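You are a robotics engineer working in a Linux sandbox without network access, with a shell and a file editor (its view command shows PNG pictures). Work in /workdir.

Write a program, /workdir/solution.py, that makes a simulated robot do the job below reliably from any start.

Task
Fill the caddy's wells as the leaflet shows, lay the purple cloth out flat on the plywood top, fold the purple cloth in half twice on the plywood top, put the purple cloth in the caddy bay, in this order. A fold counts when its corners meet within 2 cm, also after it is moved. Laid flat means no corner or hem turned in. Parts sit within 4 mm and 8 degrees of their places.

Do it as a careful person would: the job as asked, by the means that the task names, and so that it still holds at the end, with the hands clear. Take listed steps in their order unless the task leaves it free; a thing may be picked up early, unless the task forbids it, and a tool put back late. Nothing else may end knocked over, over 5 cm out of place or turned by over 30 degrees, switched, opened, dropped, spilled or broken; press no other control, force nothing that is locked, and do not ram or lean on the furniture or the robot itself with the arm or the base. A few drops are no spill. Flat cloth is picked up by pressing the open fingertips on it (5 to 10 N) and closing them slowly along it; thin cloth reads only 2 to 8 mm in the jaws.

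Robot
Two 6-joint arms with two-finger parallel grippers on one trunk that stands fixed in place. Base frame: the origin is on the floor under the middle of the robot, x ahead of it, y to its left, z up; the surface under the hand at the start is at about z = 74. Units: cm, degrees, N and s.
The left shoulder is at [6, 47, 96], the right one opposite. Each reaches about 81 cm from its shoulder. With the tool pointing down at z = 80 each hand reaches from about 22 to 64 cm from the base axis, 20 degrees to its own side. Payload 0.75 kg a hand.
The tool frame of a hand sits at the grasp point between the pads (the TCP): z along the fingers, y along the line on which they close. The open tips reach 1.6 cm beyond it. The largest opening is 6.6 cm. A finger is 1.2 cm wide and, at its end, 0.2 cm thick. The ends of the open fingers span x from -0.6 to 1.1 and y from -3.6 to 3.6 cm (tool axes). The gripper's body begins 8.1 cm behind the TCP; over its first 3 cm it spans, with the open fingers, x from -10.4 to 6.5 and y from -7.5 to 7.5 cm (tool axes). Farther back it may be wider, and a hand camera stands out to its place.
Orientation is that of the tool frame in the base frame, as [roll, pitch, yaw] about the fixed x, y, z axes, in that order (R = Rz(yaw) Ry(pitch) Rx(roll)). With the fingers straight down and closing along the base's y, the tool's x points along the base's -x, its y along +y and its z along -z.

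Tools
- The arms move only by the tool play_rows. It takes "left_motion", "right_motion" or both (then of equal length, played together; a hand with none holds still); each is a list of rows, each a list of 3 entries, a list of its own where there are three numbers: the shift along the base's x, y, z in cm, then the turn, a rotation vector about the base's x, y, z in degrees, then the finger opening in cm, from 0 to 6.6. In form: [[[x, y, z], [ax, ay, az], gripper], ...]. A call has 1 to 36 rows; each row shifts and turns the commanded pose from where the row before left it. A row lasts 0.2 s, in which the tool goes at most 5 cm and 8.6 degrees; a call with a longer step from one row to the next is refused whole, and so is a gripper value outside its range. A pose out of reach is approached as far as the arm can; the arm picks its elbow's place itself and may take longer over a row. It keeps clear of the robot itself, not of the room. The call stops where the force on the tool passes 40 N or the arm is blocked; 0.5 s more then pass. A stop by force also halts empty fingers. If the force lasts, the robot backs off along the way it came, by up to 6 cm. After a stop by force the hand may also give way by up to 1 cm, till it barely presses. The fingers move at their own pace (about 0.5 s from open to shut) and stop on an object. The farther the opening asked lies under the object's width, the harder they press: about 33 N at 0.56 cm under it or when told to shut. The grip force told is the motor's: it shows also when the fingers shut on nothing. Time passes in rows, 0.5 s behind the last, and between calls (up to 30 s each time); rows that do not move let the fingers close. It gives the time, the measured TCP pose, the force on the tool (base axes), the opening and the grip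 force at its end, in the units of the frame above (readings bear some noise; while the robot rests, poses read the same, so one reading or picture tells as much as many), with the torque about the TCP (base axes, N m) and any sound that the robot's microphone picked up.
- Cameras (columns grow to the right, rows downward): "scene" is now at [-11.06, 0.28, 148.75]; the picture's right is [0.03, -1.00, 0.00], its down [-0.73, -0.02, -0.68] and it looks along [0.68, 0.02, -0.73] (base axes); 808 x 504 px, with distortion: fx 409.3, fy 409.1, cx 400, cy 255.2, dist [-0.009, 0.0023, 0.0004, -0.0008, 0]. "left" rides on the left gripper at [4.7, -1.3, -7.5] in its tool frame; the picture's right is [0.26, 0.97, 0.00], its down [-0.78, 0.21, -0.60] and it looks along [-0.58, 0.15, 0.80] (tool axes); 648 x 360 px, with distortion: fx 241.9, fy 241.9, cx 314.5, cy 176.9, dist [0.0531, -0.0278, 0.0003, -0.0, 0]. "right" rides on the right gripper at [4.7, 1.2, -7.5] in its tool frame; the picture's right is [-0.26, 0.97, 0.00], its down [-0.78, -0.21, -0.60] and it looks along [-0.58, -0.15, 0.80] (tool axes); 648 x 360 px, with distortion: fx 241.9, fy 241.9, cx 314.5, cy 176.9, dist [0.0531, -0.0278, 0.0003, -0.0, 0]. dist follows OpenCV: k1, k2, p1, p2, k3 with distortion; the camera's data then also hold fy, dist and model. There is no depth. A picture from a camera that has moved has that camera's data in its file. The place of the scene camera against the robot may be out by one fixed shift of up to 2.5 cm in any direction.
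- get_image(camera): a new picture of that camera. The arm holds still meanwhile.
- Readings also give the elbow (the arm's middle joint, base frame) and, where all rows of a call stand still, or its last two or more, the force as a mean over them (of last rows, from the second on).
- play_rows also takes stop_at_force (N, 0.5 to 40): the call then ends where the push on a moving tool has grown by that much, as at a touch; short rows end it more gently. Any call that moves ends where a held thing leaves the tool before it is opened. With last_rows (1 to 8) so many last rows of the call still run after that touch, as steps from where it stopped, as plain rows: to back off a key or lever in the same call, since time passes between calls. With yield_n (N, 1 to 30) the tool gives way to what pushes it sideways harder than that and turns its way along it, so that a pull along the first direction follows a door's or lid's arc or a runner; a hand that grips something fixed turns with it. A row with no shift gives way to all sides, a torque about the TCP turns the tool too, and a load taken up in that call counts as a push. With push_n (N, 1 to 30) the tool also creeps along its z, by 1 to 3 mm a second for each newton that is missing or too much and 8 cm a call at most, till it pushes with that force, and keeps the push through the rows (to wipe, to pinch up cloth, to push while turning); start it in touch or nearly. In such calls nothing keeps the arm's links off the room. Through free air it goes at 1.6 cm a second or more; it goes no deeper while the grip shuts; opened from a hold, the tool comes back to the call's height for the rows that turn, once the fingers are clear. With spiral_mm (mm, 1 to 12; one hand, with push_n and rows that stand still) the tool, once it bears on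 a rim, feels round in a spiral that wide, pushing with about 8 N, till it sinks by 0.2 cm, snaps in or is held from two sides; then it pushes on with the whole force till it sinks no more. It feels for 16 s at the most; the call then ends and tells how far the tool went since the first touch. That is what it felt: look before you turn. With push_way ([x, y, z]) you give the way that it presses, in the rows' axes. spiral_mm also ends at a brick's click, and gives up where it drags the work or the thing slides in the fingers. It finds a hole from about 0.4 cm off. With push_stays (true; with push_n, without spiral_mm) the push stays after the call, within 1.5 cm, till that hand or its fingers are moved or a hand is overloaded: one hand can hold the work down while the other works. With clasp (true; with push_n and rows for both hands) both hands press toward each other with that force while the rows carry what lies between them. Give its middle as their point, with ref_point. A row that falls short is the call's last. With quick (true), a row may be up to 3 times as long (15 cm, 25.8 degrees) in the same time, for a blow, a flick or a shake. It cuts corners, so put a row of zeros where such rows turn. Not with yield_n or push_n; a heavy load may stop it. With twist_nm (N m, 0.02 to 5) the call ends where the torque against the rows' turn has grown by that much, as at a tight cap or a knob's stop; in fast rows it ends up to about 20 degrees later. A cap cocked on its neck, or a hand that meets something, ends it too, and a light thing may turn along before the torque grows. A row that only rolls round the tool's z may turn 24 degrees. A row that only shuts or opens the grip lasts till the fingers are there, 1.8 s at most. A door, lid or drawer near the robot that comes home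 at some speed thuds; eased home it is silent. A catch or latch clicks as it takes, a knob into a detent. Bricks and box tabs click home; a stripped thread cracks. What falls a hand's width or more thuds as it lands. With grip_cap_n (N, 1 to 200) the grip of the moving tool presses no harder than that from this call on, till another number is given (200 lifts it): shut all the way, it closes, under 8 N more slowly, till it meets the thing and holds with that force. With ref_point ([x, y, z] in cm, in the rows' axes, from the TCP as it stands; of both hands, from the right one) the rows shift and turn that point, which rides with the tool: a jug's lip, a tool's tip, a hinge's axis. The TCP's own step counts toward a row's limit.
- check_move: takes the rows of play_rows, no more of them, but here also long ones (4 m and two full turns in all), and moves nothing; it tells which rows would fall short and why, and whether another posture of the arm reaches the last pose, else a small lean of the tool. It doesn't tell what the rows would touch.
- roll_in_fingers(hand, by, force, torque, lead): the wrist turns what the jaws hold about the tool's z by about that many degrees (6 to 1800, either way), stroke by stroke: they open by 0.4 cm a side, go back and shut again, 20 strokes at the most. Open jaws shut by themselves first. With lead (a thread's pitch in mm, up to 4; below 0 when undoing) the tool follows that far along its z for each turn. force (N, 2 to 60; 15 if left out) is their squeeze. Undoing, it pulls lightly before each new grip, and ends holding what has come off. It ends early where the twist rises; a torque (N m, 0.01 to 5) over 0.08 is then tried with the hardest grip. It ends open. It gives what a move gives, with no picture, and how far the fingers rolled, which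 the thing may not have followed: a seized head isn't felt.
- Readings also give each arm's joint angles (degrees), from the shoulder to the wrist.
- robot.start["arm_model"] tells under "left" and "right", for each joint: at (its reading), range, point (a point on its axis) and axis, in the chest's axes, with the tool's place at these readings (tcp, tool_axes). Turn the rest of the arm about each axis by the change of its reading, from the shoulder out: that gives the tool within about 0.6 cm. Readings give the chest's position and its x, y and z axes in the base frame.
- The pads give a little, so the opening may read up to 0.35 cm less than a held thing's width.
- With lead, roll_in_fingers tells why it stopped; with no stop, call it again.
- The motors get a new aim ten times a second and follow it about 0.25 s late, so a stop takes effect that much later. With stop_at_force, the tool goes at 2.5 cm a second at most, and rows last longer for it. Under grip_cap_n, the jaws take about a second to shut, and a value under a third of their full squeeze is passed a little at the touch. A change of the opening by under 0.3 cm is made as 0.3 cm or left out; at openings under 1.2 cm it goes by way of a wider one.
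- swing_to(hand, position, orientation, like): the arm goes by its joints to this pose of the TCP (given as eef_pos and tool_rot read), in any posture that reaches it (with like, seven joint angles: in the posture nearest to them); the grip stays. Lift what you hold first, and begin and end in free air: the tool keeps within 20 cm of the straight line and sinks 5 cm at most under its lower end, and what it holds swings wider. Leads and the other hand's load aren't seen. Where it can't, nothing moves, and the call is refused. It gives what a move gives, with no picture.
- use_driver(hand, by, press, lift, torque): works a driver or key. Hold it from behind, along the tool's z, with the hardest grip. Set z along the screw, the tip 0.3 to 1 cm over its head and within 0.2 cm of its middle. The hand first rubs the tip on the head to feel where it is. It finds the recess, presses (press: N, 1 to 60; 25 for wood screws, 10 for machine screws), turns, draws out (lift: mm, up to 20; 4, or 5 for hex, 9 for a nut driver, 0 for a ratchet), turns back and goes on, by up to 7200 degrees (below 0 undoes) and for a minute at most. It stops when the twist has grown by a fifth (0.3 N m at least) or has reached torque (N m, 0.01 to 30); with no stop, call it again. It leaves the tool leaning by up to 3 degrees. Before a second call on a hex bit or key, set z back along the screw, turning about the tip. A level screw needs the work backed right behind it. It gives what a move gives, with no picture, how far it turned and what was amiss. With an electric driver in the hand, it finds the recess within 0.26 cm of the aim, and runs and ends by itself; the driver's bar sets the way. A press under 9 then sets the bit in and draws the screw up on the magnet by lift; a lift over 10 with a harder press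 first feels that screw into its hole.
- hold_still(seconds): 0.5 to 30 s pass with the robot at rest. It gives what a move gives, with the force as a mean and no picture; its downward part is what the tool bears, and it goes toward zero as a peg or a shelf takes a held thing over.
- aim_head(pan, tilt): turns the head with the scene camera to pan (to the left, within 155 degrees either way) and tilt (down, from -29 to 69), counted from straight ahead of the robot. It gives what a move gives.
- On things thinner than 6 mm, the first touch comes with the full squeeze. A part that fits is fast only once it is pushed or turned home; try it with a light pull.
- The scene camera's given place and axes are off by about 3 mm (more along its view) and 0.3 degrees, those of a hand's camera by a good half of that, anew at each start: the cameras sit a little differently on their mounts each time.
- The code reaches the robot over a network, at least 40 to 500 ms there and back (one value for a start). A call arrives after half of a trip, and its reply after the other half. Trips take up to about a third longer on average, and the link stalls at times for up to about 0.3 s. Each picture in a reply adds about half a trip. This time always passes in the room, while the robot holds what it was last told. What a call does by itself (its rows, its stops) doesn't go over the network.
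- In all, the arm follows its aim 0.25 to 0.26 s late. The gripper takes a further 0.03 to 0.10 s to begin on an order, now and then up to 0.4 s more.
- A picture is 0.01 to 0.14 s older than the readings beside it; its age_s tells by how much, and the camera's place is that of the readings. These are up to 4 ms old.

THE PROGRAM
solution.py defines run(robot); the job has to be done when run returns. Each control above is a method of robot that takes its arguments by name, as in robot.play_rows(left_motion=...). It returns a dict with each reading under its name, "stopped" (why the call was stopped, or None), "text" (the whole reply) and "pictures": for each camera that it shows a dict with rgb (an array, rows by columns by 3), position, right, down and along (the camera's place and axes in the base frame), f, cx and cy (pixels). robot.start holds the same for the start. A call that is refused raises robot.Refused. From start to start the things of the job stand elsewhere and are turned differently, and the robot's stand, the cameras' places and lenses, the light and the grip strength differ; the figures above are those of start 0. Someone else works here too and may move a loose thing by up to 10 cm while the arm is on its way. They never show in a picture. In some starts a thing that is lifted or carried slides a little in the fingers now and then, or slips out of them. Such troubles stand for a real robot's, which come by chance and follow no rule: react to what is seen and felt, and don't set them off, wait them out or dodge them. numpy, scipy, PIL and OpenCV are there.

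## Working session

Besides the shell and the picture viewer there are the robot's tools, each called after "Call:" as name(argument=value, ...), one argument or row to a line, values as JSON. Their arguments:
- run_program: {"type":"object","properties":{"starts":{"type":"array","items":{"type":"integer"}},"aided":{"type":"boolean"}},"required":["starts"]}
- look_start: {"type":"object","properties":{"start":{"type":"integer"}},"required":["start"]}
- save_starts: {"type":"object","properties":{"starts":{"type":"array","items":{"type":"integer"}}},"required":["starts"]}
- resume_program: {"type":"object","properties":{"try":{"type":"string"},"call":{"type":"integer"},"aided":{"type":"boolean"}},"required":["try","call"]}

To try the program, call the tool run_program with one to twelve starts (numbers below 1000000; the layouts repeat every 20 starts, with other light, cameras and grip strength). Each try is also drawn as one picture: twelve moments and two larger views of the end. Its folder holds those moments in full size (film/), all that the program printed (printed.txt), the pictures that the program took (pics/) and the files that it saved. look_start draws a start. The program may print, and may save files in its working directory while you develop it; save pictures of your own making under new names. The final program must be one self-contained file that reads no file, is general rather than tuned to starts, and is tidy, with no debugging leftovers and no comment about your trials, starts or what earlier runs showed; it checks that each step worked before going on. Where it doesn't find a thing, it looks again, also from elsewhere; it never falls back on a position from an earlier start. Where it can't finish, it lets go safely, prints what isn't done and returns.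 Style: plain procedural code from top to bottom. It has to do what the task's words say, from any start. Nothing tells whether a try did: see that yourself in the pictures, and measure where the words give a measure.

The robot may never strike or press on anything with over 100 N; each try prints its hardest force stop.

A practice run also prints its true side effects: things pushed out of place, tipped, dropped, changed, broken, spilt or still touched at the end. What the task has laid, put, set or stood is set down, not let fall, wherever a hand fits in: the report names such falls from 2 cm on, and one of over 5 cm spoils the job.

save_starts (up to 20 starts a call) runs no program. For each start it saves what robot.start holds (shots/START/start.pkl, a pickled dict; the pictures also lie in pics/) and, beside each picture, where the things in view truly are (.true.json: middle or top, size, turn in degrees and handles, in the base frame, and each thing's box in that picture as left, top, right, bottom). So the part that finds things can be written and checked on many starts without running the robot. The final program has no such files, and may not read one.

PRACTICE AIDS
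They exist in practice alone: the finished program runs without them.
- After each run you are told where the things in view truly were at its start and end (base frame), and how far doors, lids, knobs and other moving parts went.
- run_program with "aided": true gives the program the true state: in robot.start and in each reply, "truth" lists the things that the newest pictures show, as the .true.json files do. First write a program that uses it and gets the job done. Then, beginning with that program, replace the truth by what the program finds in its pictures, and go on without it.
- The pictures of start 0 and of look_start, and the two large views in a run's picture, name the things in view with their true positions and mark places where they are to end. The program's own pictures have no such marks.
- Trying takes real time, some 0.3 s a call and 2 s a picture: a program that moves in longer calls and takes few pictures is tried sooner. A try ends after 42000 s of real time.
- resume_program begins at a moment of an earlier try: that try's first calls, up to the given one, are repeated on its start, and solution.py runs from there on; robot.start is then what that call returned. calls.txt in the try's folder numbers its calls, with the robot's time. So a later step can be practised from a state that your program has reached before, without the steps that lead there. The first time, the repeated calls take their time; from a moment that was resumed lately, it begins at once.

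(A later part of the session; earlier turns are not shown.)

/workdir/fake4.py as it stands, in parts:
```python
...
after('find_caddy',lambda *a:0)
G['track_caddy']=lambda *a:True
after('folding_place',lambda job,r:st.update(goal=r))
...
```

```bash
cd /workdir && cat src/flatten.py
```

```text
# ------------------------------------------------- laying the cloth out flat

# Drawn along the top, the cloth rolls off the flaps that lie under its trailing side by this share of the way.
UNROLLING = 0.38
HOLD_INSET, ROOM_SIZE = 2.5, (100, 130)
ROOM_CORNER = np.array([0.0, -30.0])


def as_complex(points):
    return np.asarray(points, float) @ [1, 1j]


def room_maps(job, in_view=True):
    """Over a grid of the top: by how much each place is out of bounds for the cloth, and for the fingers that draw it."""
    points = lattice(range(ROOM_SIZE[0]), range(ROOM_SIZE[1]), [0]) + at_height(ROOM_CORNER, job["table"])
    hidden = 0 if in_view else job["top"][:, 0].min() + 2.5 - near_edge(job)
    edge, leaflet = inside_top(job, points + [hidden, 0, 0]), leaflet_distance(job, points)
    caddy = box_distance(caddy_local(job, points)[:, :2], -np.array(CADDY_HALF), CADDY_HALF)
    reach = np.linalg.norm((points - SHOULDER["left"])[:, :2], axis=1)
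    parts = box_distance(caddy_local(job, points)[:, :2], (BAY_END, -CADDY_HALF[1]), CADDY_HALF)
    for_cloth = np.max([0.5 - edge, 1.5 - caddy, 2.5 - leaflet], 0)
    for_fingers = np.max([4.5 - edge, 4 - caddy, 7 - parts, 7 - leaflet, reach - 65, 25 - reach, NEAREST_X - points[:, 0]], 0)
    return [np.maximum(excess, 0).reshape(ROOM_SIZE) for excess in (for_cloth, for_fingers)]


def excess_at(room, places):
    x, y = places.real - ROOM_CORNER[0] + 0.5, places.imag - ROOM_CORNER[1] + 0.5
    return room[np.clip(x.astype(int), 0, ROOM_SIZE[0] - 1), np.clip(y.astype(int), 0, ROOM_SIZE[1] - 1)]


def holds_on(outline):
    """Places near the cloth's rim for a finger, and for every fifth degree sixteen of them that would push little cloth ahead."""
    places = outline - HOLD_INSET * normals_of(outline, 8)
    places = np.vstack([places[::3]] + [tip["xy"] + direction(tip["inward"]) * HOLD_INSET / math.sin(math.radians(max(tip["angle"], 50) / 2))
                                        for tip in tips_of(outline) for _ in range(3)])
    places = places[depths_in(outline, places) > HOLD_INSET - 0.5]
    ways = np.array([direction(way) for way in range(0, 360, 5)])
    ahead = depths_in(outline[::4], (places[:, None] + 7.5 * ways).reshape(-1, 2)).reshape(-1, len(ways))
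    pushed = ndimage.maximum_filter1d(ahead, 17, mode="wrap")
    table = []
    for way, excess in zip(ways, pushed.T):
        fit = np.flatnonzero(excess <= max(0, excess.min()))
        fit = fit[np.argsort(places[fit] @ turned(way, 90))]
        table.append(fit[np.linspace(0, len(fit) - 1, 16).round().astype(int)])
    return places, np.array(table)


def cloth_model(job, outline, was_flat, within=1.2):
    """The cloth as the planner sees it: rim points with their normals and what they lack, and holds, all from its middle.

    The robot's platform hides the near strip of the top; a cloth that was flat is taken to be so there."""
    seen = (outline[:, 0] > PLATFORM[1][0] + 6) | (inside_top(job, outline) > 1.2)
    squares = squares_for(outline, seen)
    lacks = np.array([ndimage.uniform_filter1d(lacks_of(outline, *square), 3, mode="wrap") for square in squares])
    lack = np.where(lacks.max(0) > np.where(seen, within, 12 if was_flat else 2), lacks.max(0), 0)
    if not lack.any():
        corners = box_corners(*squares[0], (CLOTH_SIDE, CLOTH_SIDE))
        outline = np.linspace(corners, np.roll(corners, -1, 0), 120, endpoint=False, axis=1).reshape(-1, 2)
        lack, lacks = np.zeros(len(outline)), np.zeros((1, len(outline)))
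    middle = middle_of(outline)
    rank = 10 * lack + np.linalg.norm(outline - middle, axis=1)
    picks = [group[np.argmax(rank[group])] for group in np.array_split(np.arange(len(outline)), 30)]
    places, table = holds_on(outline)
    rim, normal, holds = as_complex(outline[picks] - middle), as_complex(normals_of(outline)[picks]), as_complex(places - middle)
    under = (rim - holds[:, None]) / normal
    over_flap = np.abs(under - np.clip(under.real, 0, lacks[0, picks])) < 1.8
    pinned = (over_flap & (lacks[0, picks] > 2)) @ ((normal[:, None] / normal).real > 0.7)
    return {"middle": as_complex(middle), "square": squares[0], "lacks": lack, "rim": rim, "normal": normal, "lack": lack[picks],
            "holds": holds, "table": table, "beside": np.argmin(np.abs(under), 1), "unrolling": UNROLLING * np.where(pinned, 0.3, 1),
            "spread": 11.5 * (area_of(outline) / CLOTH_SIDE ** 2) ** 0.25}


def tried_slides(cloth, rooms, goal, period, plans):
    """The cost of each plan of three slides (heading against the cloth, choice of hold, length), and each slide's ends and spin."""
    count = len(plans)
    middle, spin = np.full(count, cloth["middle"]), np.ones(count, complex)
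    opened, cost, ends = np.zeros((count, len(cloth["rim"]))), np.zeros(count), []
    wanted = np.where(cloth["lack"] > 0, 1.2 * cloth["lack"] + 1.2, 0)
    for weight, (way, choice, length) in zip((1, 1, 2), plans.transpose(1, 2, 0)):
        index = cloth["table"][np.round(way / 5).astype(int) % 72, np.clip(choice * 16, 0, 15).astype(int)]
        length = np.where(length > 2, length, 0)
        rim = cloth["rim"] + cloth["normal"] * np.minimum(opened, cloth["lack"])
        hold = cloth["holds"][index] + (rim - cloth["rim"])[np.arange(count), cloth["beside"][index]]
        pull, start = spin * np.exp(1j * np.radians(way)), middle + spin * hold
        off, first, travel = np.angle(spin * hold / pull), spin, 0
        for share in (1 / 3, 2 / 3, 1):
            before, facing = middle[:, None] + spin[:, None] * rim, spin[:, None] * cloth["normal"]
            swung = 2 * np.arctan(np.tan(off / 2) * np.exp(-share * length * np.abs(hold) / (np.abs(hold) ** 2 + cloth["spread"] ** 2)))
            finger, spin = start + pull * length * share, first * np.exp(1j * (swung - off))
            middle = finger - spin * hold
            after = middle[:, None] + spin[:, None] * rim
            travel = travel - ((after - before) * facing.conj()).real
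            outside = excess_at(rooms[0], after).max(1)
            cost += 0.15 * outside + 0.15 * outside ** 2 + 10 * (length > 0) * excess_at(rooms[1], finger)
        opened += cloth["unrolling"][index] * np.maximum(travel - 3, 0)
        left = np.sqrt(np.maximum(wanted - opened, 0)).sum(1)
        astray = (np.abs(middle + spin * (as_complex(cloth["square"][0]) - cloth["middle"]) - as_complex(goal[0]))
                  + 0.3 * np.abs(wrap(cloth["square"][1] + np.degrees(np.angle(spin)) - goal[1], period)))
        cost += (length > 0) * (0.5 + 0.02 * length + 10 * excess_at(rooms[1], start))
        cost += weight * (left + 0.02 * astray) if wanted.any() else astray * (0.1 if weight == 1 else 1.0)
        ends.append(np.c_[start, finger, spin])
    return cost + 1000 * (plans[:, 0, 2] <= 2), ends


def best_slide(job, cloth, goal, period=90):
    """Start, end and spin of the first slide of the best plan, which is bred from random ones."""
    rooms, chance = room_maps(job, cloth["lacks"].any()), np.random.default_rng(int(10 * job["time"]))
    plans = chance.random((15000, 3, 3)) * [360, 1, 40] - [0, 0, 4]
    plans[::2, 2, 2] = plans[::4, 1, 2] = 0
    for width in (1.0, 1.0, 0.7, 0.7, 0.5, 0.3, 0.2, 0.1):
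        parents = plans[np.argsort(tried_slides(cloth, rooms, goal, period, plans)[0])[:int(30 + 400 * width)]]
        plans = parents[chance.integers(len(parents), size=5000)]
        plans += chance.normal(size=plans.shape) * [20, 0.25, 5] * width * (chance.random((5000, 3, 1)) < 0.7)
        fresh = chance.random((5000, 3)) < 0.15 * width
        plans[fresh] = chance.random((fresh.sum(), 3)) * [360, 1, 40] - [0, 0, 4]
        plans = np.vstack([parents, plans])
    cost, ends = tried_slides(cloth, rooms, goal, period, plans)
    job["plan"] = [e[np.argmin(cost)] for e in ends]  # DEV
    note("plan", cost.min(), [e.round(0).tolist() for e in job["plan"]])
    start, end, spin = ends[0][np.argmin(cost)]
    return np.array([start.real, start.imag]), np.array([end.real, end.imag]), np.angle(spin, deg=True)


def closer_tip(job, tip):
    """The tip of the cloth as the left hand's camera sees it; None if there is none near its place."""
    rot = pinch_rot(job, "left", tip["xy"], tip["inward"], range(0, 360, 30))[1]
    outline, seen, _ = close_outline(job, "left", tip["xy"], 21, rot)
    tips = [(np.linalg.norm(near["xy"] - tip["xy"]) + abs(wrap(near["inward"] - tip["inward"])) / 20 + near["angle"] / 50, near)
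            for near in (tips_of(outline, 3, 150) if seen.any() else []) if seen[near["index"]]]
    cost, near = min(tips, key=lambda choice: choice[0], default=(np.inf, None))
    note("closer", cost, near and near["xy"] - tip["xy"])
    return near if cost < 12 else None


def pinch_tip(job, tip):
    """Pinch the cloth just inside a tip, wider and farther in each time. Gives the hand's orientation if it holds, else None."""
    inward = direction(tip["inward"])
    cost, rot = pinch_rot(job, "left", tip["xy"] + 3 * inward, tip["inward"], range(0, 360, 15))
    for opening in (4.6, 5.6, FULL_OPEN) if cost < 90 else ():
        pose = tip_pose(job, tip["xy"] + inward * (opening / 2 + 0.6), 0, rot)
        move(job, "left", [raised(pose, 4), raised(pose, 0.2)], opening, step=3)
        if gather(job, ["left"], 6):
            return rot
        move(job, "left", [raised(pose, 3)])
    move(job, "left", [raised(aimed_pose(job, "left"), 6)], FULL_OPEN)
    return None


def hang_and_lay(job, tip):
    """Lift the cloth by a tip till it hangs free, and draw it out on the top with its flaps underneath. Gives where the tip was left."""
    tip = closer_tip(job, tip)
    rot = None if tip is None else pinch_tip(job, tip)
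    if rot is None:
        return None
    azimuth = wrap(180 + heading(-rot[:, 0]) - tip["inward"])
    way = direction(0 if abs(azimuth) <= 90 else 180)
    laying = tool_rot(wrap(azimuth, 180))
    middle = np.array([np.clip(job["top"][:, 0].min() + 24, 47, 53), job["top"][:, 1].max() - 15])
    path = [reaching_pose(job, "left", fingertips(job, "left")[:2], 16, rot)]
    path += [reaching_pose(job, "left", middle + way * far, height, laying) for far, height in ((-23.5, 39), (-4.5, 21), (14.5, 3), (17.5, 1))]
    note("lay", way, middle, [round(joint_margin(joints_at(job, "left", *p))) for p in path])
    held = carry(job, {"left": path}, step=4.2)
    let_go(job, ["left"], way, 3.5)
    return middle + 17.5 * way if held else None


def best_tip(job, outline, last, aside):
    """The tip to lift the cloth by: sharp, within reach, and far from where it was last held or else from its middle.

    With aside, it is the one farthest from the cloth's longest chord instead."""
    anchor = middle_of(outline) - 3 if last is None else last
    room, tips = room_maps(job)[1], tips_of(outline, bluntest=175)
    first = outline[np.argmax(np.linalg.norm(outline - middle_of(outline), axis=1))]
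    across = turned(unit(outline[np.argmax(np.linalg.norm(outline - first, axis=1))] - first), 90)
    return max(tips, key=lambda tip: (2 * abs((tip["xy"] - first) @ across) if aside else np.linalg.norm(tip["xy"] - anchor))
               - tip["angle"] / 20 - 3 * excess_at(room, as_complex([tip["xy"] + 3 * direction(tip["inward"])]))[0])


def tuck_of(outline, lacks, aim):
    """Of the stretches of the rim that are turned in, the one that faces most nearly toward aim: its heading, middle and width."""
    normals, ways = as_complex(normals_of(outline)), np.arange(0, 360, 3)
    shares = np.exp(-(wrap(np.angle(normals, deg=True) - ways[:, None]) / 15) ** 2) * lacks ** 2
    weights = shares.sum(1)
    peaks = np.flatnonzero((weights == ndimage.maximum_filter1d(weights, 15, mode="wrap")) & (weights > 0.4 * weights.max()))
    share = shares[peaks[np.argmin(np.abs(wrap(ways[peaks] - aim)))]]
    facing, middle = np.angle(share @ normals, deg=True), middle_of(outline)
    far = np.average(outline - middle, 0, share) @ direction(facing)
    return facing, middle + far * direction(facing), lacks[share > 0.2 * share.max()].max()


def open_over_edge(job, outline, aim):
    """Bring a tucked stretch of the rim to the top's left edge, let it drop open there, and draw the cloth back over the edge."""
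    x = max(near_edge(job) + 24, 46)
    goal = np.array([x, left_edge(job, x) - 5])
    for _ in range(7):
        cloth = cloth_model(job, outline, False, 0.8)
        if not cloth["lack"].any():
            return
        aim, place, width = tuck_of(outline, cloth["lacks"], aim)
        note("tuck", aim, place, width, "goal", goal)
        if abs(wrap(aim - 90)) < 22 and np.linalg.norm(place - goal) < 6.5:
            start = place - direction(aim) * (np.clip(width, 2, 7) + 6.1)
            end = np.array([place[0], goal[1] + 5 - 2.3])
            shove(job, start, aim - 90, wrap(90 - aim), end, np.clip(width - 1, 4, 6))
            opposite = end - [0, np.max((start - outline) @ direction(aim)) - 4]
            slide(job, opposite, opposite - [0, 20])
            return
        start, end, spin = best_slide(job, dict(cloth, lack=0 * cloth["lack"], square=(place, aim)), (goal, 90), 360)
        slide(job, start, end)
        aim, outline = aim + spin, look_at_cloth(job)
        if outline is None:
            return
        _see(job, area_of(outline) / 900, 0, -1)  # DEV


def comb_corner(job, corner, inward):
    """Hold the cloth down with one fingertip inside a curled corner, and sweep the other out over it. Gives whether it is in reach."""
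    spot = corner + 5.0 * direction(inward)
    cost, rot = pinch_rot(job, "left", spot, inward + 90, (0, 180))
    note("comb", corner, inward, cost)
    if cost > 90 or excess_at(room_maps(job)[1], as_complex([spot]))[0] > 2:
        return False
    pose = tip_pose(job, spot, 0.2, rot_vec(4 * at_height(direction(inward + 90), 0)) @ rot)
    cross_to(job, "left", raised(pose, 7), 0)
    _flaps(job, "comb 0", ["left"], inward, True)  # DEV
    move(job, "left", [raised(pose, 2), pose], step=2.5)
    stroke(job, ["left"], 6, FULL_OPEN, -FULL_OPEN / 2 * direction(inward))
    _flaps(job, "comb 1", ["left"], inward, True)  # DEV
    pose = aimed_pose(job, "left")
    move(job, "left", [raised(pose, 3), raised(pose, 8)])
    _flaps(job, "comb 2", ["left"], inward, True)  # DEV
    return True


def creased_corner(outline, cloth):
    """The corner at which the cloth lacks a little, and the direction into the cloth from it; None if that isn't what it lacks."""
    corners = box_corners(*cloth["square"], (CLOTH_SIDE - 0.6,) * 2)
    distances = np.linalg.norm(corners - outline[np.argmax(cloth["lacks"])], axis=1)
    corner = corners[np.argmin(distances)]
    return (corner, heading(cloth["square"][0] - corner)) if distances.min() < 7 and cloth["lacks"].max() < 3.0 else None


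def lay_flat(job, goal):
    """Open the cloth out and bring it to where it can be folded. Gives its middle and yaw there, or None."""
    least, idle, lays, last, lack, cures, leeway = np.inf, 0, 0, None, np.inf, 0, 9
    for _ in range(70):
        if job["time"] > DEV_LIMIT: return None  # DEV
        outline = look_at_cloth(job)
        if outline is None:
            return None
        share = area_of(outline) / CLOTH_SIDE ** 2
        span = 2 * cv2.minEnclosingCircle(outline.astype(np.float32))[1]
        _see(job, share, span, idle)  # DEV
        stuck = idle >= (2 if share < 0.55 else 3 if share < 0.76 else 7)
        if stuck or share < 0.28 or (0 <= lays < 3 and share < 0.55 and span < 37):
            last = hang_and_lay(job, best_tip(job, outline, last, stuck and share < 0.6))
            least, idle, lays, lack, cures = np.inf, 0, max(lays, 0) + 1, np.inf, 0
            continue
        cloth = cloth_model(job, outline, lack == 0, 1.6 if lack == 0 else min(1.1 + 0.12 * cures, 1.35))
        lack = np.sqrt(cloth["lack"]).sum()
        note("lack", lack, cloth["lack"].max(), cloth["square"])
        if lack == 0:
            note("place", cloth["square"][0] - goal[0], cloth["square"][1], place_cost(job, *cloth["square"]), goal[2], leeway)
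            if place_cost(job, *cloth["square"]) < goal[2] + leeway:
                return cloth["square"]
            leeway = min(leeway + 2, 25)
        idle = 0 if lack < (0.88 if share > 0.6 else 0.94) * least or lack == 0 else idle + 1
        least, lays, last = min(least, lack), -1, None
        if idle >= (1 if cures else 2) and share > 0.76 and cloth["lack"].max() < (10.5 if share > 0.82 else 6.5):
            corner = creased_corner(outline, cloth) if cures % 2 == 0 else None
            if not (corner and comb_corner(job, *corner)):
                open_over_edge(job, outline, -90 if cures else 90)
            cures += 1
        else:
            slide(job, *best_slide(job, cloth, goal)[:2])
    return None
```

```bash
cd /workdir && cat src/packet.py src/clothsee.py
```

```text
# -------------------------------------- the second fold, and into the bay

# All layers of a folded cloth are held only by their faces, where they stand out over the top's left edge.
HEM_OVERHANG, JAWS_OUT, FACE_LEAN, FACE_OPENING = 2.0, 0.25, 75, 6.0
# The upper half is laid so much longer than the lower, for it creeps back when the cloth is carried.
UPPER_LEAD = 0.35
# The way of the fingertips in the second fold: as shares of their reach from its line, along and up, and the tool's lean.
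TURNING = ((0.8, 0.27, 50), (0.5, 0.55, 25), (0.0, 0.82, -5), (-0.5, 0.62, -35), (-0.88, 0.28, -45))
# How far right of the bay's middle the folded cloth's edge is seen when it lies in the middle.
SEEN_IN_BAY = 8.65


def folded_box(outline):
    """Middle, yaw (within 45 degrees) and the sides along x and y of the rectangle that fits the outline."""
    yaw = wrap(cv2.minAreaRect(outline.astype(np.float32))[2], 90)
    low, high = np.percentile(turned(outline, -yaw), [4, 96], axis=0)
    return turned((low + high) / 2, yaw), yaw, high - low


def fitted_box(points, box):
    """The box made to fit these points of its rim; a side that they don't show stays where it is."""
    middle, yaw, size = box

    def misses(values, scale):
        local = turned(points - middle, -yaw - values[4])
        gaps = np.c_[values[:2] - local, local - values[2:4]]
        ranked = np.sort(gaps, 1)
        return np.r_[ranked[:, 3] * (ranked[:, 2] < -1.0), 0.3 * scale * (values - np.r_[-size / 2, size / 2, 0])]

    values = np.r_[-size / 2, size / 2, 0]
    for scale in (1.0, 0.3):
        values = least_squares(misses, values, args=(scale,), loss="cauchy", f_scale=scale).x
    return middle + turned((values[:2] + values[2:4]) / 2, yaw + values[4]), yaw + values[4], values[2:4] - values[:2]


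def edge_in_hand(job, cam, middle):
    """The y of the top's left edge, as this picture shows it to both sides of the folded cloth."""
    expected, offsets = left_edge(job, middle[0]), np.arange(-3, 3.01, 0.1)
    pixels = project(cam, lattice(middle[0] + np.r_[-13:-9.5:0.3, 9.5:16:0.3], expected + offsets, [job["table"]])).reshape(-1, len(offsets), 2)
    pixels = pixels[visible(cam, pixels).all(1)]
    if len(pixels) < 8:
        return expected
    woodiness = np.median(sample(tints(cam, 0), pixels) @ unit(WOOD_TINT), 0)
    fall = -ndimage.gaussian_filter1d(woodiness, 2, order=1)[10:-10]
    note("edge", offsets[10 + np.argmax(fall)], fall.max(), len(pixels))
    return expected + offsets[10 + np.argmax(fall)] * (fall.max() > 0.012)


def box_from_above(job, box, azimuth=0):
    """The box of the folded cloth as the left hand's camera sees it, or None; and the picture. Of a strip it sees the open side."""
    outline, seen, cam = close_outline(job, "left", box[0] + [5.0 if box[2][1] > 22 else -0.5, 0], 33, tool_rot(azimuth))
    if seen.sum() < 60:
        return None, cam
    if seen.mean() > 0.9:
        box = folded_box(outline)
    box = fitted_box(outline[seen], box)
    note("box", box, seen.mean())
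    return box, cam


def box_on_top(job):
    """The box of the folded cloth as the head sees it, or None."""
    outline = look_at_cloth(job)
    return None if outline is None else folded_box(outline)


def measured_box(job, expected):
    """The box from above and the picture; where the cloth doesn't lie as expected, the head looks for it first."""
    box, cam = box_from_above(job, expected)
    if box is None or np.abs(box[2] - expected[2]).max() > 2 or np.linalg.norm(box[0] - expected[0]) > 4:
        box = box_on_top(job)
        note("LOOK AGAIN", expected, box)
        if box is not None:
            box, cam = box_from_above(job, box)
    return box, cam


def edge_place(job, box):
    """The place on the top's left edge where the folded cloth is pushed over it."""
    x = max(box[0][0], 35.0, near_edge(job) + 10)
    return np.array([x, left_edge(job, x)])


def hang_over_edge(job, box, quarters, overhang):
    """Turn the folded cloth by so many quarter turns and push its left end over the top's edge. Gives its box there and the edge's y, or None."""
    length, (x, edge) = box[2][1], edge_place(job, box)
    for count in range(-quarters, 4):
        (middle, yaw, size), turns_left = box, max(-count, 0)
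        swing, end = 100 * (turns_left > 0), np.array([x, edge + overhang - 7 - 6 * turns_left])
        shove(job, middle + turned([0, length / 2 - 7], yaw + swing), yaw, swing - yaw, end)
        box, cam = measured_box(job, (end + [0, 7 - length / 2], 0.0, size))
        if box is None or abs(box[2][1] - length) > 4:
            return None
        middle, yaw, size = box
        if turns_left:
            _gaps(job, "turned")  # DEV
            continue
        box = (middle + turned([0, (length - size[1]) / 2], yaw), yaw, np.array([size[0], length]))
        edge = edge_in_hand(job, cam, middle)
        note("overhang", box[0][1] + length / 2 - edge, yaw, "seen", middle[1] + size[1] / 2 - edge); _gaps(job, "shoved")
        if abs(box[0][1] + length / 2 - edge - overhang) < 0.37 + 0.11 * count and abs(yaw) < 4 + count:
            return box, edge
    return None


def face_pose(job, xy, height, yaw, lean, slant):
    """The pose with the fingertips at this place, pointing down and to the right by lean and away from the robot by slant."""
    rot = rot_z(yaw) @ rot_x(-lean) @ tool_rot(0, slant)
    return at_height(xy, job["table"] + height) - rot @ TIP, rot


def below_rim(job, spot, gap, height, yaw, lean, slant):
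    """The pose with the lower of the open fingertips this far outside the top's edge, and this high."""
    pos, rot = face_pose(job, spot + [0, gap + 0.5 * abs(math.sin(math.radians(slant)))], height, yaw, lean, slant)
    return pos - rot[:, 1] * FACE_OPENING / 2, rot


def grip_faces(job, spot, *attitude):
    """Shut the left hand on the cloth that stands out at this spot of the edge, the lower finger rising along the top's side."""
    cross_to(job, "left", below_rim(job, spot, 4, 2.5, *attitude), FACE_OPENING)
    move(job, "left", [below_rim(job, spot, 4, -2.3, *attitude)], step=2.5)
    arrive(job, {"left": below_rim(job, spot, 1.2, -2.3, *attitude)}, 0.25, 2, step=1.5)
    low = below_rim(job, spot, JAWS_OUT, -1.9, *attitude)
    move(job, "left", [low], step=0.6, rest=1)
    _flaps(job, "open", ["left"], attitude[0], True)  # DEV
    drift = face_pose(job, spot + [0, JAWS_OUT], 0.4, *attitude)[0] - low[0]
    play(job, "left", [(drift / 5, np.zeros(3), grip) for grip in (5.0, 4.0, 3.0, 2.0, 1.0)] + still_rows(0, 2), grip_cap_n=200)
    _flaps(job, "shut", ["left"], attitude[0], True)  # DEV
    return THINNEST_HOLD < job["left"]["opening"] < 2.0


def easiest(job, choices, poses_of):
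    """The choice whose poses are least awkward for the left hand; each choice begins with its own cost."""
    costs = [choice[0] + sum(max(awkwardness(job, "left", pose, 1.0) - 5, 0) for pose in poses_of(*choice[1:])) for choice in choices]
    note("easiest", min(costs), choices[int(np.argmin(costs))])
    return choices[int(np.argmin(costs))][1:]


def release_faces(job, way):
    """Open the fingers a little and draw them off the cloth along way, level at first."""
    set_grip(job, "left", job["left"]["opening"] + 1.3)
    pose = aimed_pose(job, "left")
    move(job, "left", [(pose[0] + at_height(way * far, high), pose[1]) for far, high in ((1.5, 0.5), (3.0, 2.5), (3.0, 8))], step=1.5)


def take_by_faces(job, box, quarters, overhang, across, slants):
    """Push the folded cloth over the edge and grip it there, so far across from its middle line. Gives its box and the hand's slant, or None."""
    for turns in (quarters, 0, 0):
        placed = hang_over_edge(job, box, turns, overhang)
        if placed is None:
            return None
        box, edge = placed
        along, line = direction(box[1] + 90), box[0] + turned([across, 0], box[1])
        spot = line + along * (edge - line[1]) / along[1]
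        choices = [(0.3 * abs(lean - FACE_LEAN) + 0.1 * slant, lean, slant) for lean in range(45, 81, 5) for slant in slants]
        lean, slant = easiest(job, choices, lambda lean, slant: [below_rim(job, spot, 4, -2.3, box[1], lean, slant)])
        if grip_faces(job, spot, box[1], lean, slant):
            return box, slant
        release_faces(job, along)
    return None


def resting_corner(job, middle, yaw):
    """Where the head sees the far corner of the strip's right end, in the strip's axes."""
    outline = outline_of(scene_look(job), job["table"] + 0.2)
    points = np.zeros((0, 2)) if outline is None else turned(outline - middle, -yaw)
    return np.array([edge_along(points, 0, HALF / 2, 4 - HALF, 3), edge_along(points, 1, -HALF, 3.5, 3)])


def fold_again(job, box):
    """Turn the strip's left half over onto its right half. Gives the box where it should then lie, or None."""
    taken = take_by_faces(job, box, 0, HEM_OVERHANG, 1.0, (0, 10, 20))
    if taken is None:
        return None
    (middle, yaw, size), slant = taken
    along, tips = direction(yaw + 90), fingertips(job, "left")[:2]
    reach = (tips - middle) @ along
    line, corner = tips - reach * along, resting_corner(job, middle, yaw)
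    arc = [face_pose(job, line + along * far * reach, high * reach, yaw, lean, slant) for far, high, lean in TURNING]
    carry(job, {"left": arc[:3]}, step=2.2, rest=1)
    drift = turned(np.nan_to_num(resting_corner(job, middle, yaw) - corner), yaw)
    note("DRIFT", drift); _flaps(job, "arc 2", ["left"], yaw)
    held = carry(job, {"left": [(pos + at_height(drift, 0), rot) for pos, rot in arc[3:]]}, step=2.2)
    arrive(job, {"left": face_pose(job, line + drift - along * (reach + UPPER_LEAD), 1.5, yaw, TURNING[-1][2], slant)}, 0.25, 2, step=1.5)
    _flaps(job, "laid 2", ["left"], yaw, True)  # DEV
    release_faces(job, -along)
    return (middle + drift - along * HALF / 2, yaw, np.array([size[0], HALF])) if held else None


def bay_middle(job):
    return caddy_point(job["caddy"], (BAY_END + WALL - CADDY_HALF[0]) / 2, 0, 0)[:2]


def leaning_pose(job, xy, height, yaw, lean, slant):
    """A face pose that leans more where the arm's reach demands it."""
    poses = [face_pose(job, xy, height, yaw, more, slant) for more in range(lean, 88, 3)]
    return max(poses, key=lambda pose: min(joint_margin(joints_at(job, "left", *pose)), 1))


def bay_path(job, grip, short, slant):
    """The poses in which the hanging cloth is set down at the bay's right side and laid back; grip is where it is held, from its middle."""
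    yaw, hanging = job["caddy"]["yaw"], HALF / 2 + grip[1] - 0.5
    end = bay_middle(job) + turned(grip + [0, short - 1.0], yaw)
    stops = ((12, hanging + 5.5, 12), (12, hanging + 1.2, 12), (7, hanging - 1.5, 20), (3.5, hanging - 4.5, 28), (1, 4.5 + 0.3 * short, 36), (0, 2.0 + 0.5 * short, 42))
    return [leaning_pose(job, end - direction(yaw + 90) * far, high, yaw, lean, slant) for far, high, lean in stops]


def put_in_bay(job, box, quarters):
    """Take the folded cloth by its open end, so many quarter turns from the left, and lay it in the bay. Gives whether the hand held it."""
    overhang, across = HEM_OVERHANG + 0.2, -1.8
    spot, grip = edge_place(job, box) + [across, 0], np.array([across, box[2][1] / 2 - overhang + JAWS_OUT])
    choices = [(0.1 * abs(slant) + 3 * short + 0.1 * math.degrees(math.asin(-bay_path(job, grip, short, slant)[1][1][1, 2])), short, slant)
               for short in (0, 1, 2, 3) for slant in range(-20, 41, 10)]
    short, slant = easiest(job, choices, lambda *choice: bay_path(job, grip, *choice) + [below_rim(job, spot, 4, -2.3, 0, 50, choice[1])])
    taken = take_by_faces(job, box, quarters, overhang, across, [slant])
    if taken is None:
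        return False
    (middle, yaw, _), _ = taken
    along, spot = direction(yaw + 90), fingertips(job, "left")[:2]
    note("grip", grip, turned(spot - middle, -yaw), short, slant)
    track_caddy(job, scene_look(job))
    path = [face_pose(job, spot - along * far, high, yaw, lean, slant) for far, high, lean in ((1.75, 5, 45), (6, 11.5, 22), (12, 18, 12))]
    laying = bay_path(job, turned(spot - middle, -yaw), short, slant)
    halfway = leaning_pose(job, np.mean([path[-1][0], laying[0][0]], 0)[:2], 18, yaw, 12, slant)
    held = carry(job, {"left": path + [halfway, laying[0]]}, step=3, rest=2)
    _flaps(job, "hung 3", ["left"], 0, True)  # DEV
    held = held and carry(job, {"left": laying[1:3]}, step=1.4, rest=1)
    _flaps(job, "landed 3", ["left"], 0, True)  # DEV
    held = held and carry(job, {"left": laying[3:]}, step=1.6, rest=2)
    _flaps(job, "laid 3", ["left"], 0, True)  # DEV
    release_faces(job, 0.6 * along)
    return held


def settle_in_bay(job, size):
    """Draw the folded cloth off the bay's left wall if it lies on that. Gives whether it then lies in the bay."""
    for tries_left in (2, 1, 0):
        box, _ = box_from_above(job, (bay_middle(job), job["caddy"]["yaw"], size), -90)
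        if box is None:
            return False
        right = box[0] - turned([0, box[2][1] / 2], box[1])
        offset = turned(right - bay_middle(job), -job["caddy"]["yaw"]) + [0, SEEN_IN_BAY]
        note("in bay", offset, box); _gaps(job, "bay")
        if not (tries_left and 1.2 < offset[1] < 8):
            break
        park(job, "left")
        way = direction(job["caddy"]["yaw"] - 90)
        slide(job, right - 2.5 * way, right + (offset[1] - 2.5) * way, "right", 1.3)
        park(job, "right")
    return np.abs(offset).max() < 2.3 and box[2].max() < 18.5


# -------------------------------------------------------- seeing the cloth

CLOTH_SIDE = 30.0


def neutral_of(cam):
    """The camera's colour cast, read from the grey things in the picture."""
    values = tints(cam, 0)[::3, ::3].reshape(-1, 2)
    neutral = np.zeros(2)
    for width in (0.2, 0.12, 0.08):
        near = values[np.linalg.norm(values - neutral, axis=1) < width]
        if len(near) > 100:
            neutral = np.median(near, 0)
    return neutral.astype(np.float32)


def purple_mask(cam):
    """The pixels of the largest purple thing in the picture."""
    red, blue = np.moveaxis(tints(cam, neutral_of(cam)), 2, 0)
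    loose = cv2.morphologyEx(((blue > 0.08) & (red > 0.03)).astype(np.uint8), cv2.MORPH_OPEN, np.ones((2, 2), np.uint8))
    loose = np.roll(loose, (-1, -1), (0, 1)) | loose
    loose &= ((blue > 0.08) & (red > 0.03))
    count, labels = cv2.connectedComponents(cv2.morphologyEx(loose, cv2.MORPH_CLOSE, np.ones((3, 3), np.uint8)))
    sure = np.bincount(labels[(blue > 0.3) & (red > 0.14) & (red < blue + 0.15)], minlength=count)
    sure[0] = 0
    return ndimage.binary_fill_holes((sure > max(40, 0.15 * sure.max()))[labels]).astype(np.uint8)


def outline_of(cam, z):
    """The cloth's outline on the level plane z: points 0.25 cm apart, anticlockwise; None if it isn't in view."""
    smooth = cv2.GaussianBlur(cv2.resize(purple_mask(cam) * 255, None, fx=3, fy=3, interpolation=cv2.INTER_LINEAR), (0, 0), 1.2)
    contours, _ = cv2.findContours((smooth > 110).astype(np.uint8), cv2.RETR_EXTERNAL, cv2.CHAIN_APPROX_NONE)
    if not contours:
        return None
    points = on_plane(cam, (max(contours, key=cv2.contourArea)[:, 0] - 1) / 3, z)[:, :2]
    if cv2.contourArea(points.astype(np.float32), True) < 0:
        points = points[::-1]
    points = ndimage.gaussian_filter1d(points, 1.5, axis=0, mode="wrap")
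    along = np.r_[0, np.cumsum(np.linalg.norm(np.roll(points, -1, 0) - points, axis=1))]
    steps = np.arange(0, along[-1], 0.25)
    return np.stack([np.interp(steps, along[:-1], points[:, k], period=along[-1]) for k in (0, 1)], 1)


def area_of(outline):
    return cv2.contourArea(outline.astype(np.float32))


def middle_of(outline):
    moments = cv2.moments(outline.astype(np.float32))
    return np.array([moments["m10"], moments["m01"]]) / max(moments["m00"], 1e-6)


def tips_of(outline, arm=3.5, bluntest=142):
    """The outline's outward corners: place, opening angle and the direction into the cloth."""
    span = int(arm / 0.25)
    ahead, behind = np.roll(outline, -span, 0) - outline, np.roll(outline, span, 0) - outline
    angle = np.degrees(np.arctan2(ahead[:, 0] * behind[:, 1] - ahead[:, 1] * behind[:, 0], np.sum(ahead * behind, 1))) % 360
    found = np.flatnonzero((angle == ndimage.minimum_filter1d(angle, span + 1, mode="wrap")) & (angle < bluntest))
    return [{"xy": outline[k], "angle": float(angle[k]), "inward": heading(ahead[k]) + angle[k] / 2, "index": int(k)}
            for k in found]


def squares_for(outline, seen):
    """Where the cloth would lie with its flaps opened, as middles and yaws: the likeliest first, then those nearly as likely."""
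    tangent = np.roll(outline, -4, 0) - np.roll(outline, 4, 0)
    tangent /= np.maximum(np.linalg.norm(tangent, axis=1, keepdims=True), 1e-6)
    half, found = CLOTH_SIDE / 2, []
    for yaw in np.arange(-45, 45, 1.0):
        points, along = turned(outline, -yaw), np.abs(turned(tangent, -yaw))
        choices = []
        for values, slant in zip(points.T, along.T):
            shifts = np.array([values.min() + half, values.max() - half])[:, None] + np.outer([1, -1], np.arange(-0.2, 1.5, 0.1))
            beyond = np.abs(values - shifts[..., None]) - half
            on_hems = 0.25 * np.sum(np.exp(-(beyond / 0.7) ** 2) * (slant < 0.3) * seen - np.clip(beyond - 0.8, 0, 3), -1)
            choices.append([(merits.max(), tried[np.argmax(merits)]) for merits, tried in zip(on_hems, shifts)])
        found += [(a + b, yaw, x, y) for a, x in choices[0] for b, y in choices[1]]
    found.sort(reverse=True)
    return [(turned([x, y], yaw), yaw) for score, yaw, x, y in found
            if score > found[0][0] - 5 and not 0 < abs(wrap(yaw - found[0][1], 90)) < 5]


def normals_of(outline, span=12):
    ahead = np.roll(outline, -span, 0) - np.roll(outline, span, 0)
    return turned(ahead / np.maximum(np.linalg.norm(ahead, axis=1, keepdims=True), 1e-6), -90)


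def lacks_of(outline, middle, yaw):
    """How far each point of the outline has to move outward to get to this square's hems."""
    points, normals = turned(outline - middle, -yaw), turned(normals_of(outline), -yaw)
    return np.maximum(np.min((CLOTH_SIDE / 2 - np.sign(normals) * points) / np.maximum(np.abs(normals), 1e-3), 1), 0)


def depths_in(outline, points):
    contour = outline.astype(np.float32)
    return np.array([cv2.pointPolygonTest(contour, (float(x), float(y)), True) for x, y in points])


def look_at_cloth(job):
    """The cloth's outline as the head sees it with the hands out of the way; None if it isn't found."""
    rot = tool_rot(np.clip(heading(-aimed_pose(job, "left")[1][:, 0]), -60, 60))
    cross_to(job, "left", (PARK["left"] + [4, 0, -2], rot), rest=2)
    resync(job, ["left"])
    cam = scene_look(job)
    return outline_of(cam, job["table"] + 0.2)


def close_outline(job, hand, target, distance, rot):
    """The cloth's outline in the hand's camera, which looks at target; which of its points are true edges; and the picture."""
    poses = [viewing_pose(job, hand, at_height(target, job["table"]), distance, tool_rot(heading(-rot[:, 0]), tilt))
             for tilt in sorted(range(-30, 41, 5), key=abs)]
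    cross_to(job, hand, max(poses, key=lambda pose: min(joint_margin(joints_at(job, hand, *pose)), 2)), FULL_OPEN, rest=2)
    resync(job, [hand])
    return outline_in_hand(job, hand)


def outline_in_hand(job, hand):
    cam = hand_look(job, hand)
    outline = outline_of(cam, job["table"] + 0.2)
    if outline is None:
        return np.zeros((0, 2)), np.zeros(0, bool), cam
    cam["hidden"] = cv2.dilate(cam["hidden"], np.ones((7, 7), np.uint8))
    seen = visible(cam, project(cam, np.c_[outline, np.full(len(outline), job["table"] + 0.2)]))
    return outline, ndimage.minimum_filter1d(seen, 5, mode="wrap"), cam
```

```bash
cd /workdir && grep -n '"light"' src/*.py; sed -i "s/^G\['track_caddy'\]=lambda \*a:True/G['track_caddy']=lambda *a:True;G['fill_wells']=lambda *a:True/" fake4.py; for L in 4 2 15; do (time python3 fake4.py $L) 2>&1 | tail -14 | cut -c1-400; done; tail -30 /tmp/log.txt | cut -c1-200
```

```text
src/calib.py:21:            job["light"]["scene"] = fitted["light"] = light_of(fitted, beside_caddy(job))
src/calib.py:22:            if fitted["light"] and find_top(job, fitted):
src/calib.py:75:        job["light"][hand] = (np.median([light[0] for light in lights], 0), np.median([light[1] for light in lights]))
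src/colours.py:35:    cast, level = cam["light"]
src/motion.py:20:    job = {"robot": robot, "table": 74.0, "light": {}, "loose": {}, "seated": set(), "leaflet": None}
src/motion.py:265:    cam.update(hidden=finger_mask(cam, pos, rot, arm["opening"]), q=arm["q"], hand=hand, light=job["light"].get(hand))
src/motion.py:277:    return dict(moved(cam, job["scene_error"]), light=job["light"].get("scene"))
fold_once 35.0 True
shove 11.6 None
fold_again 37.0 (array([36.79405228, 44.89967813]), np.float64(0.7492230846069913), array([15.03617025, 15.        ]))
shove 11.4 None
shove 12.2 None
shove 9.4 None
put_in_bay 67.2 True
slide 9.8 None
Done.
{('left', 'things'): (1.4, [46.0, 11.0, 76.0]), ('left', 'caddy'): (0.5, [38.0, 1.0, 78.0]), ('left', 'margin'): (1.4, [38.0, 71.0, 75.0]), ('right', 'things'): (0.9, [29.0, 10.0, 78.0]), ('right', 'caddy'): (0.9, [40.0, -11.0, 77.0]), ('right', 'margin'): (1.2, [42.0, 10.0, 77.0])}

real	0m14.134s
user	0m13.749s
sys	0m0.676s
fold_once 35.8 True
shove 11.8 None
fold_again 36.2 (array([36.77033907, 53.12105425]), np.float64(0.7190271795732669), array([15.05677926, 15.        ]))
shove 11.4 None
shove 12.4 None
shove 9.4 None
put_in_bay 67.2 True
slide 10.0 None
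Done.
{('left', 'things'): (0.6, [27.0, 16.0, 76.0]), ('left', 'caddy'): (0.5, [33.0, 6.0, 78.0]), ('left', 'margin'): (1.0, [69.0, 56.0, 76.0]), ('right', 'things'): (-0.7, [29.0, 16.0, 77.0]), ('right', 'caddy'): (0.9, [35.0, -7.0, 77.0]), ('right', 'margin'): (0.3, [37.0, 15.0, 77.0])}

real	0m13.000s
user	0m12.820s
sys	0m0.460s
fold_once 34.4 True
shove 12.0 None
fold_again 37.0 (array([36.8275813, 41.2232834]), np.float64(0.8175788360269254), array([15.00585214, 15.        ]))
shove 11.4 None
shove 12.4 None
shove 9.4 None
put_in_bay 68.2 True
slide 9.0 None
Done.
{('left', 'things'): (0.5, [56.0, 25.0, 76.0]), ('left', 'caddy'): (0.5, [28.0, -7.0, 78.0]), ('left', 'margin'): (1.0, [36.0, 67.0, 75.0]), ('right', 'things'): (1.1, [38.0, 1.0, 76.0]), ('right', 'caddy'): (0.9, [30.0, -19.0, 77.0]), ('right', 'margin'): (1.8, [41.0, 2.0, 87.0])}

real	0m12.817s
user	0m12.438s
sys	0m0.656s
[163 335 11] GAPS turned [9.7, 17.9, 17.0, 10.9, 2.6, 20.7] [[30.8, 15.0, 74.1], [34.3, 5.9, 74.1], [29.6, 15.5, 76.4], [45.6, 23.3, 74.1]] top 79.3
[166 345 11] shoved [0.0, 0.0, 0.0] [0.0, 0.0] [-0.0, 0.01, 0.0]
[169 349 11] box (array([37.08802782, 51.35579748]), np.float64(-1.4562342554004923), array([14.99003091, 14.97113875])) 1.0
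[169 349 11] GAPS turned [9.7, 17.9, 17.0, 10.9, 2.6, 20.7] [[30.8, 15.0, 74.1], [34.3, 5.9, 74.1], [29.6, 15.5, 76.4], [45.6, 23.3, 74.1]] top 79.3
[172 357 11] shoved [0.0, 0.0, 0.0] [0.0, 0.0] [-0.0, 0.01, -0.0]
[175 362 11] box (array([37.13978273, 56.40430407]), np.float64(0.5099263169555863), array([14.98006457, 14.96604097])) 1.0
[175 362 11] edge -2.0 -0.0 27
[175 362 11] overhang 2.1 0.51 seen 2.09
[175 362 11] GAPS shoved [9.7, 17.9, 17.0, 10.9, 2.6, 20.7] [[30.8, 15.0, 74.1], [34.3, 5.9, 74.1], [29.6, 15.5, 76.4], [45.6, 23.3, 74.1]] top 79.3
[175 362 11] easiest 0.0 (0.0, 75, 0)
[178 368 11] arrive [[-0.0, -0.01, -0.01]]
[181 369 11] FLAPS open left tip [35.3, 61.3, 75.0] hold 6.0 A[-4.9, -46.2, 0.0] B[-1.5, -55.3, 0.0] C[-6.1, -45.7, 2.3] D[9.9, -38.0, 0.0] top 79.3
[184 372 11] FLAPS shut left tip [35.3, 62.0, 74.4] hold 0.2 A[-4.9, -47.0, 0.0] B[-1.5, -56.1, 0.0] C[-6.1, -46.4, 2.3] D[9.9, -38.8, 0.0] top 79.3
[184 372 11] grip [-1.8, 5.53] [-1.79, 5.66] 0 0
[187 381 12] carried [([27.7, -20.8, 92.2], 0.2)]
[189 381 12] FLAPS hung 3 left tip [27.7, -20.8, 92.2] hold 0.2 A[3.1, 35.8, 0.0] B[6.6, 26.7, 0.0] C[1.9, 36.3, 2.3] D[17.9, 44.1, 0.0] top 79.3
[190 383 12] carried [([27.7, -15.8, 85.2], 0.2)]
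[192 383 12] FLAPS landed 3 left tip [27.7, -15.8, 85.2] hold 0.2 A[3.1, 30.8, 0.0] B[6.6, 21.7, 0.0] C[1.9, 31.3, 2.3] D[17.9, 39.1, 0.0] top 79.3
[193 386 12] carried [([27.7, -8.8, 76.0], 0.2)]
[195 386 12] FLAPS laid 3 left tip [27.7, -8.8, 76.0] hold 0.2 A[3.1, 23.8, 0.0] B[6.6, 14.7, 0.0] C[1.9, 24.3, 2.3] D[17.9, 32.1, 0.0] top 79.3
[199 394 12] box (array([ 29.4812077 , -11.94971936]), np.float64(0.9402271686662709), array([14.98522813, 15.0224116 ])) 0.93
[199 394 12] in bay [0.13, 2.64] (array([ 29.4812077 , -11.94971936]), np.float64(0.9402271686662709), array([14.98522813, 15.0224116 ]))
[199 394 12] GAPS bay [9.7, 17.9, 17.0, 10.9, 2.6, 20.7] [[30.8, 15.0, 74.1], [34.3, 5.9, 74.1], [29.6, 15.5, 76.4], [45.6, 23.3, 74.1]] top 79.3
[203 407 12] slid [-0.0, 0.0, 1.31]
[208 419 12] box (array([ 29.47587627, -14.6164645 ]), np.float64(0.9943907290794537), array([14.969261  , 14.97707425])) 1.0
[208 419 12] in bay [0.13, -0.0] (array([ 29.47587627, -14.6164645 ]), np.float64(0.9943907290794537), array([14.969261  , 14.97707425]))
[208 419 12] GAPS bay [9.7, 17.9, 17.0, 10.9, 2.6, 20.7] [[30.8, 15.0, 74.1], [34.3, 5.9, 74.1], [29.6, 15.5, 76.4], [45.6, 23.3, 74.1]] top 79.3
[208 419 12] measures [14.99, 14.97]
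[210 425 12] END None
[210 425 12] GAPS end [9.7, 17.9, 17.0, 10.9, 2.6, 20.7] [[30.8, 15.0, 74.1], [34.3, 5.9, 74.1], [29.6, 15.5, 76.4], [45.6, 23.3, 74.1]] top 79.3
```

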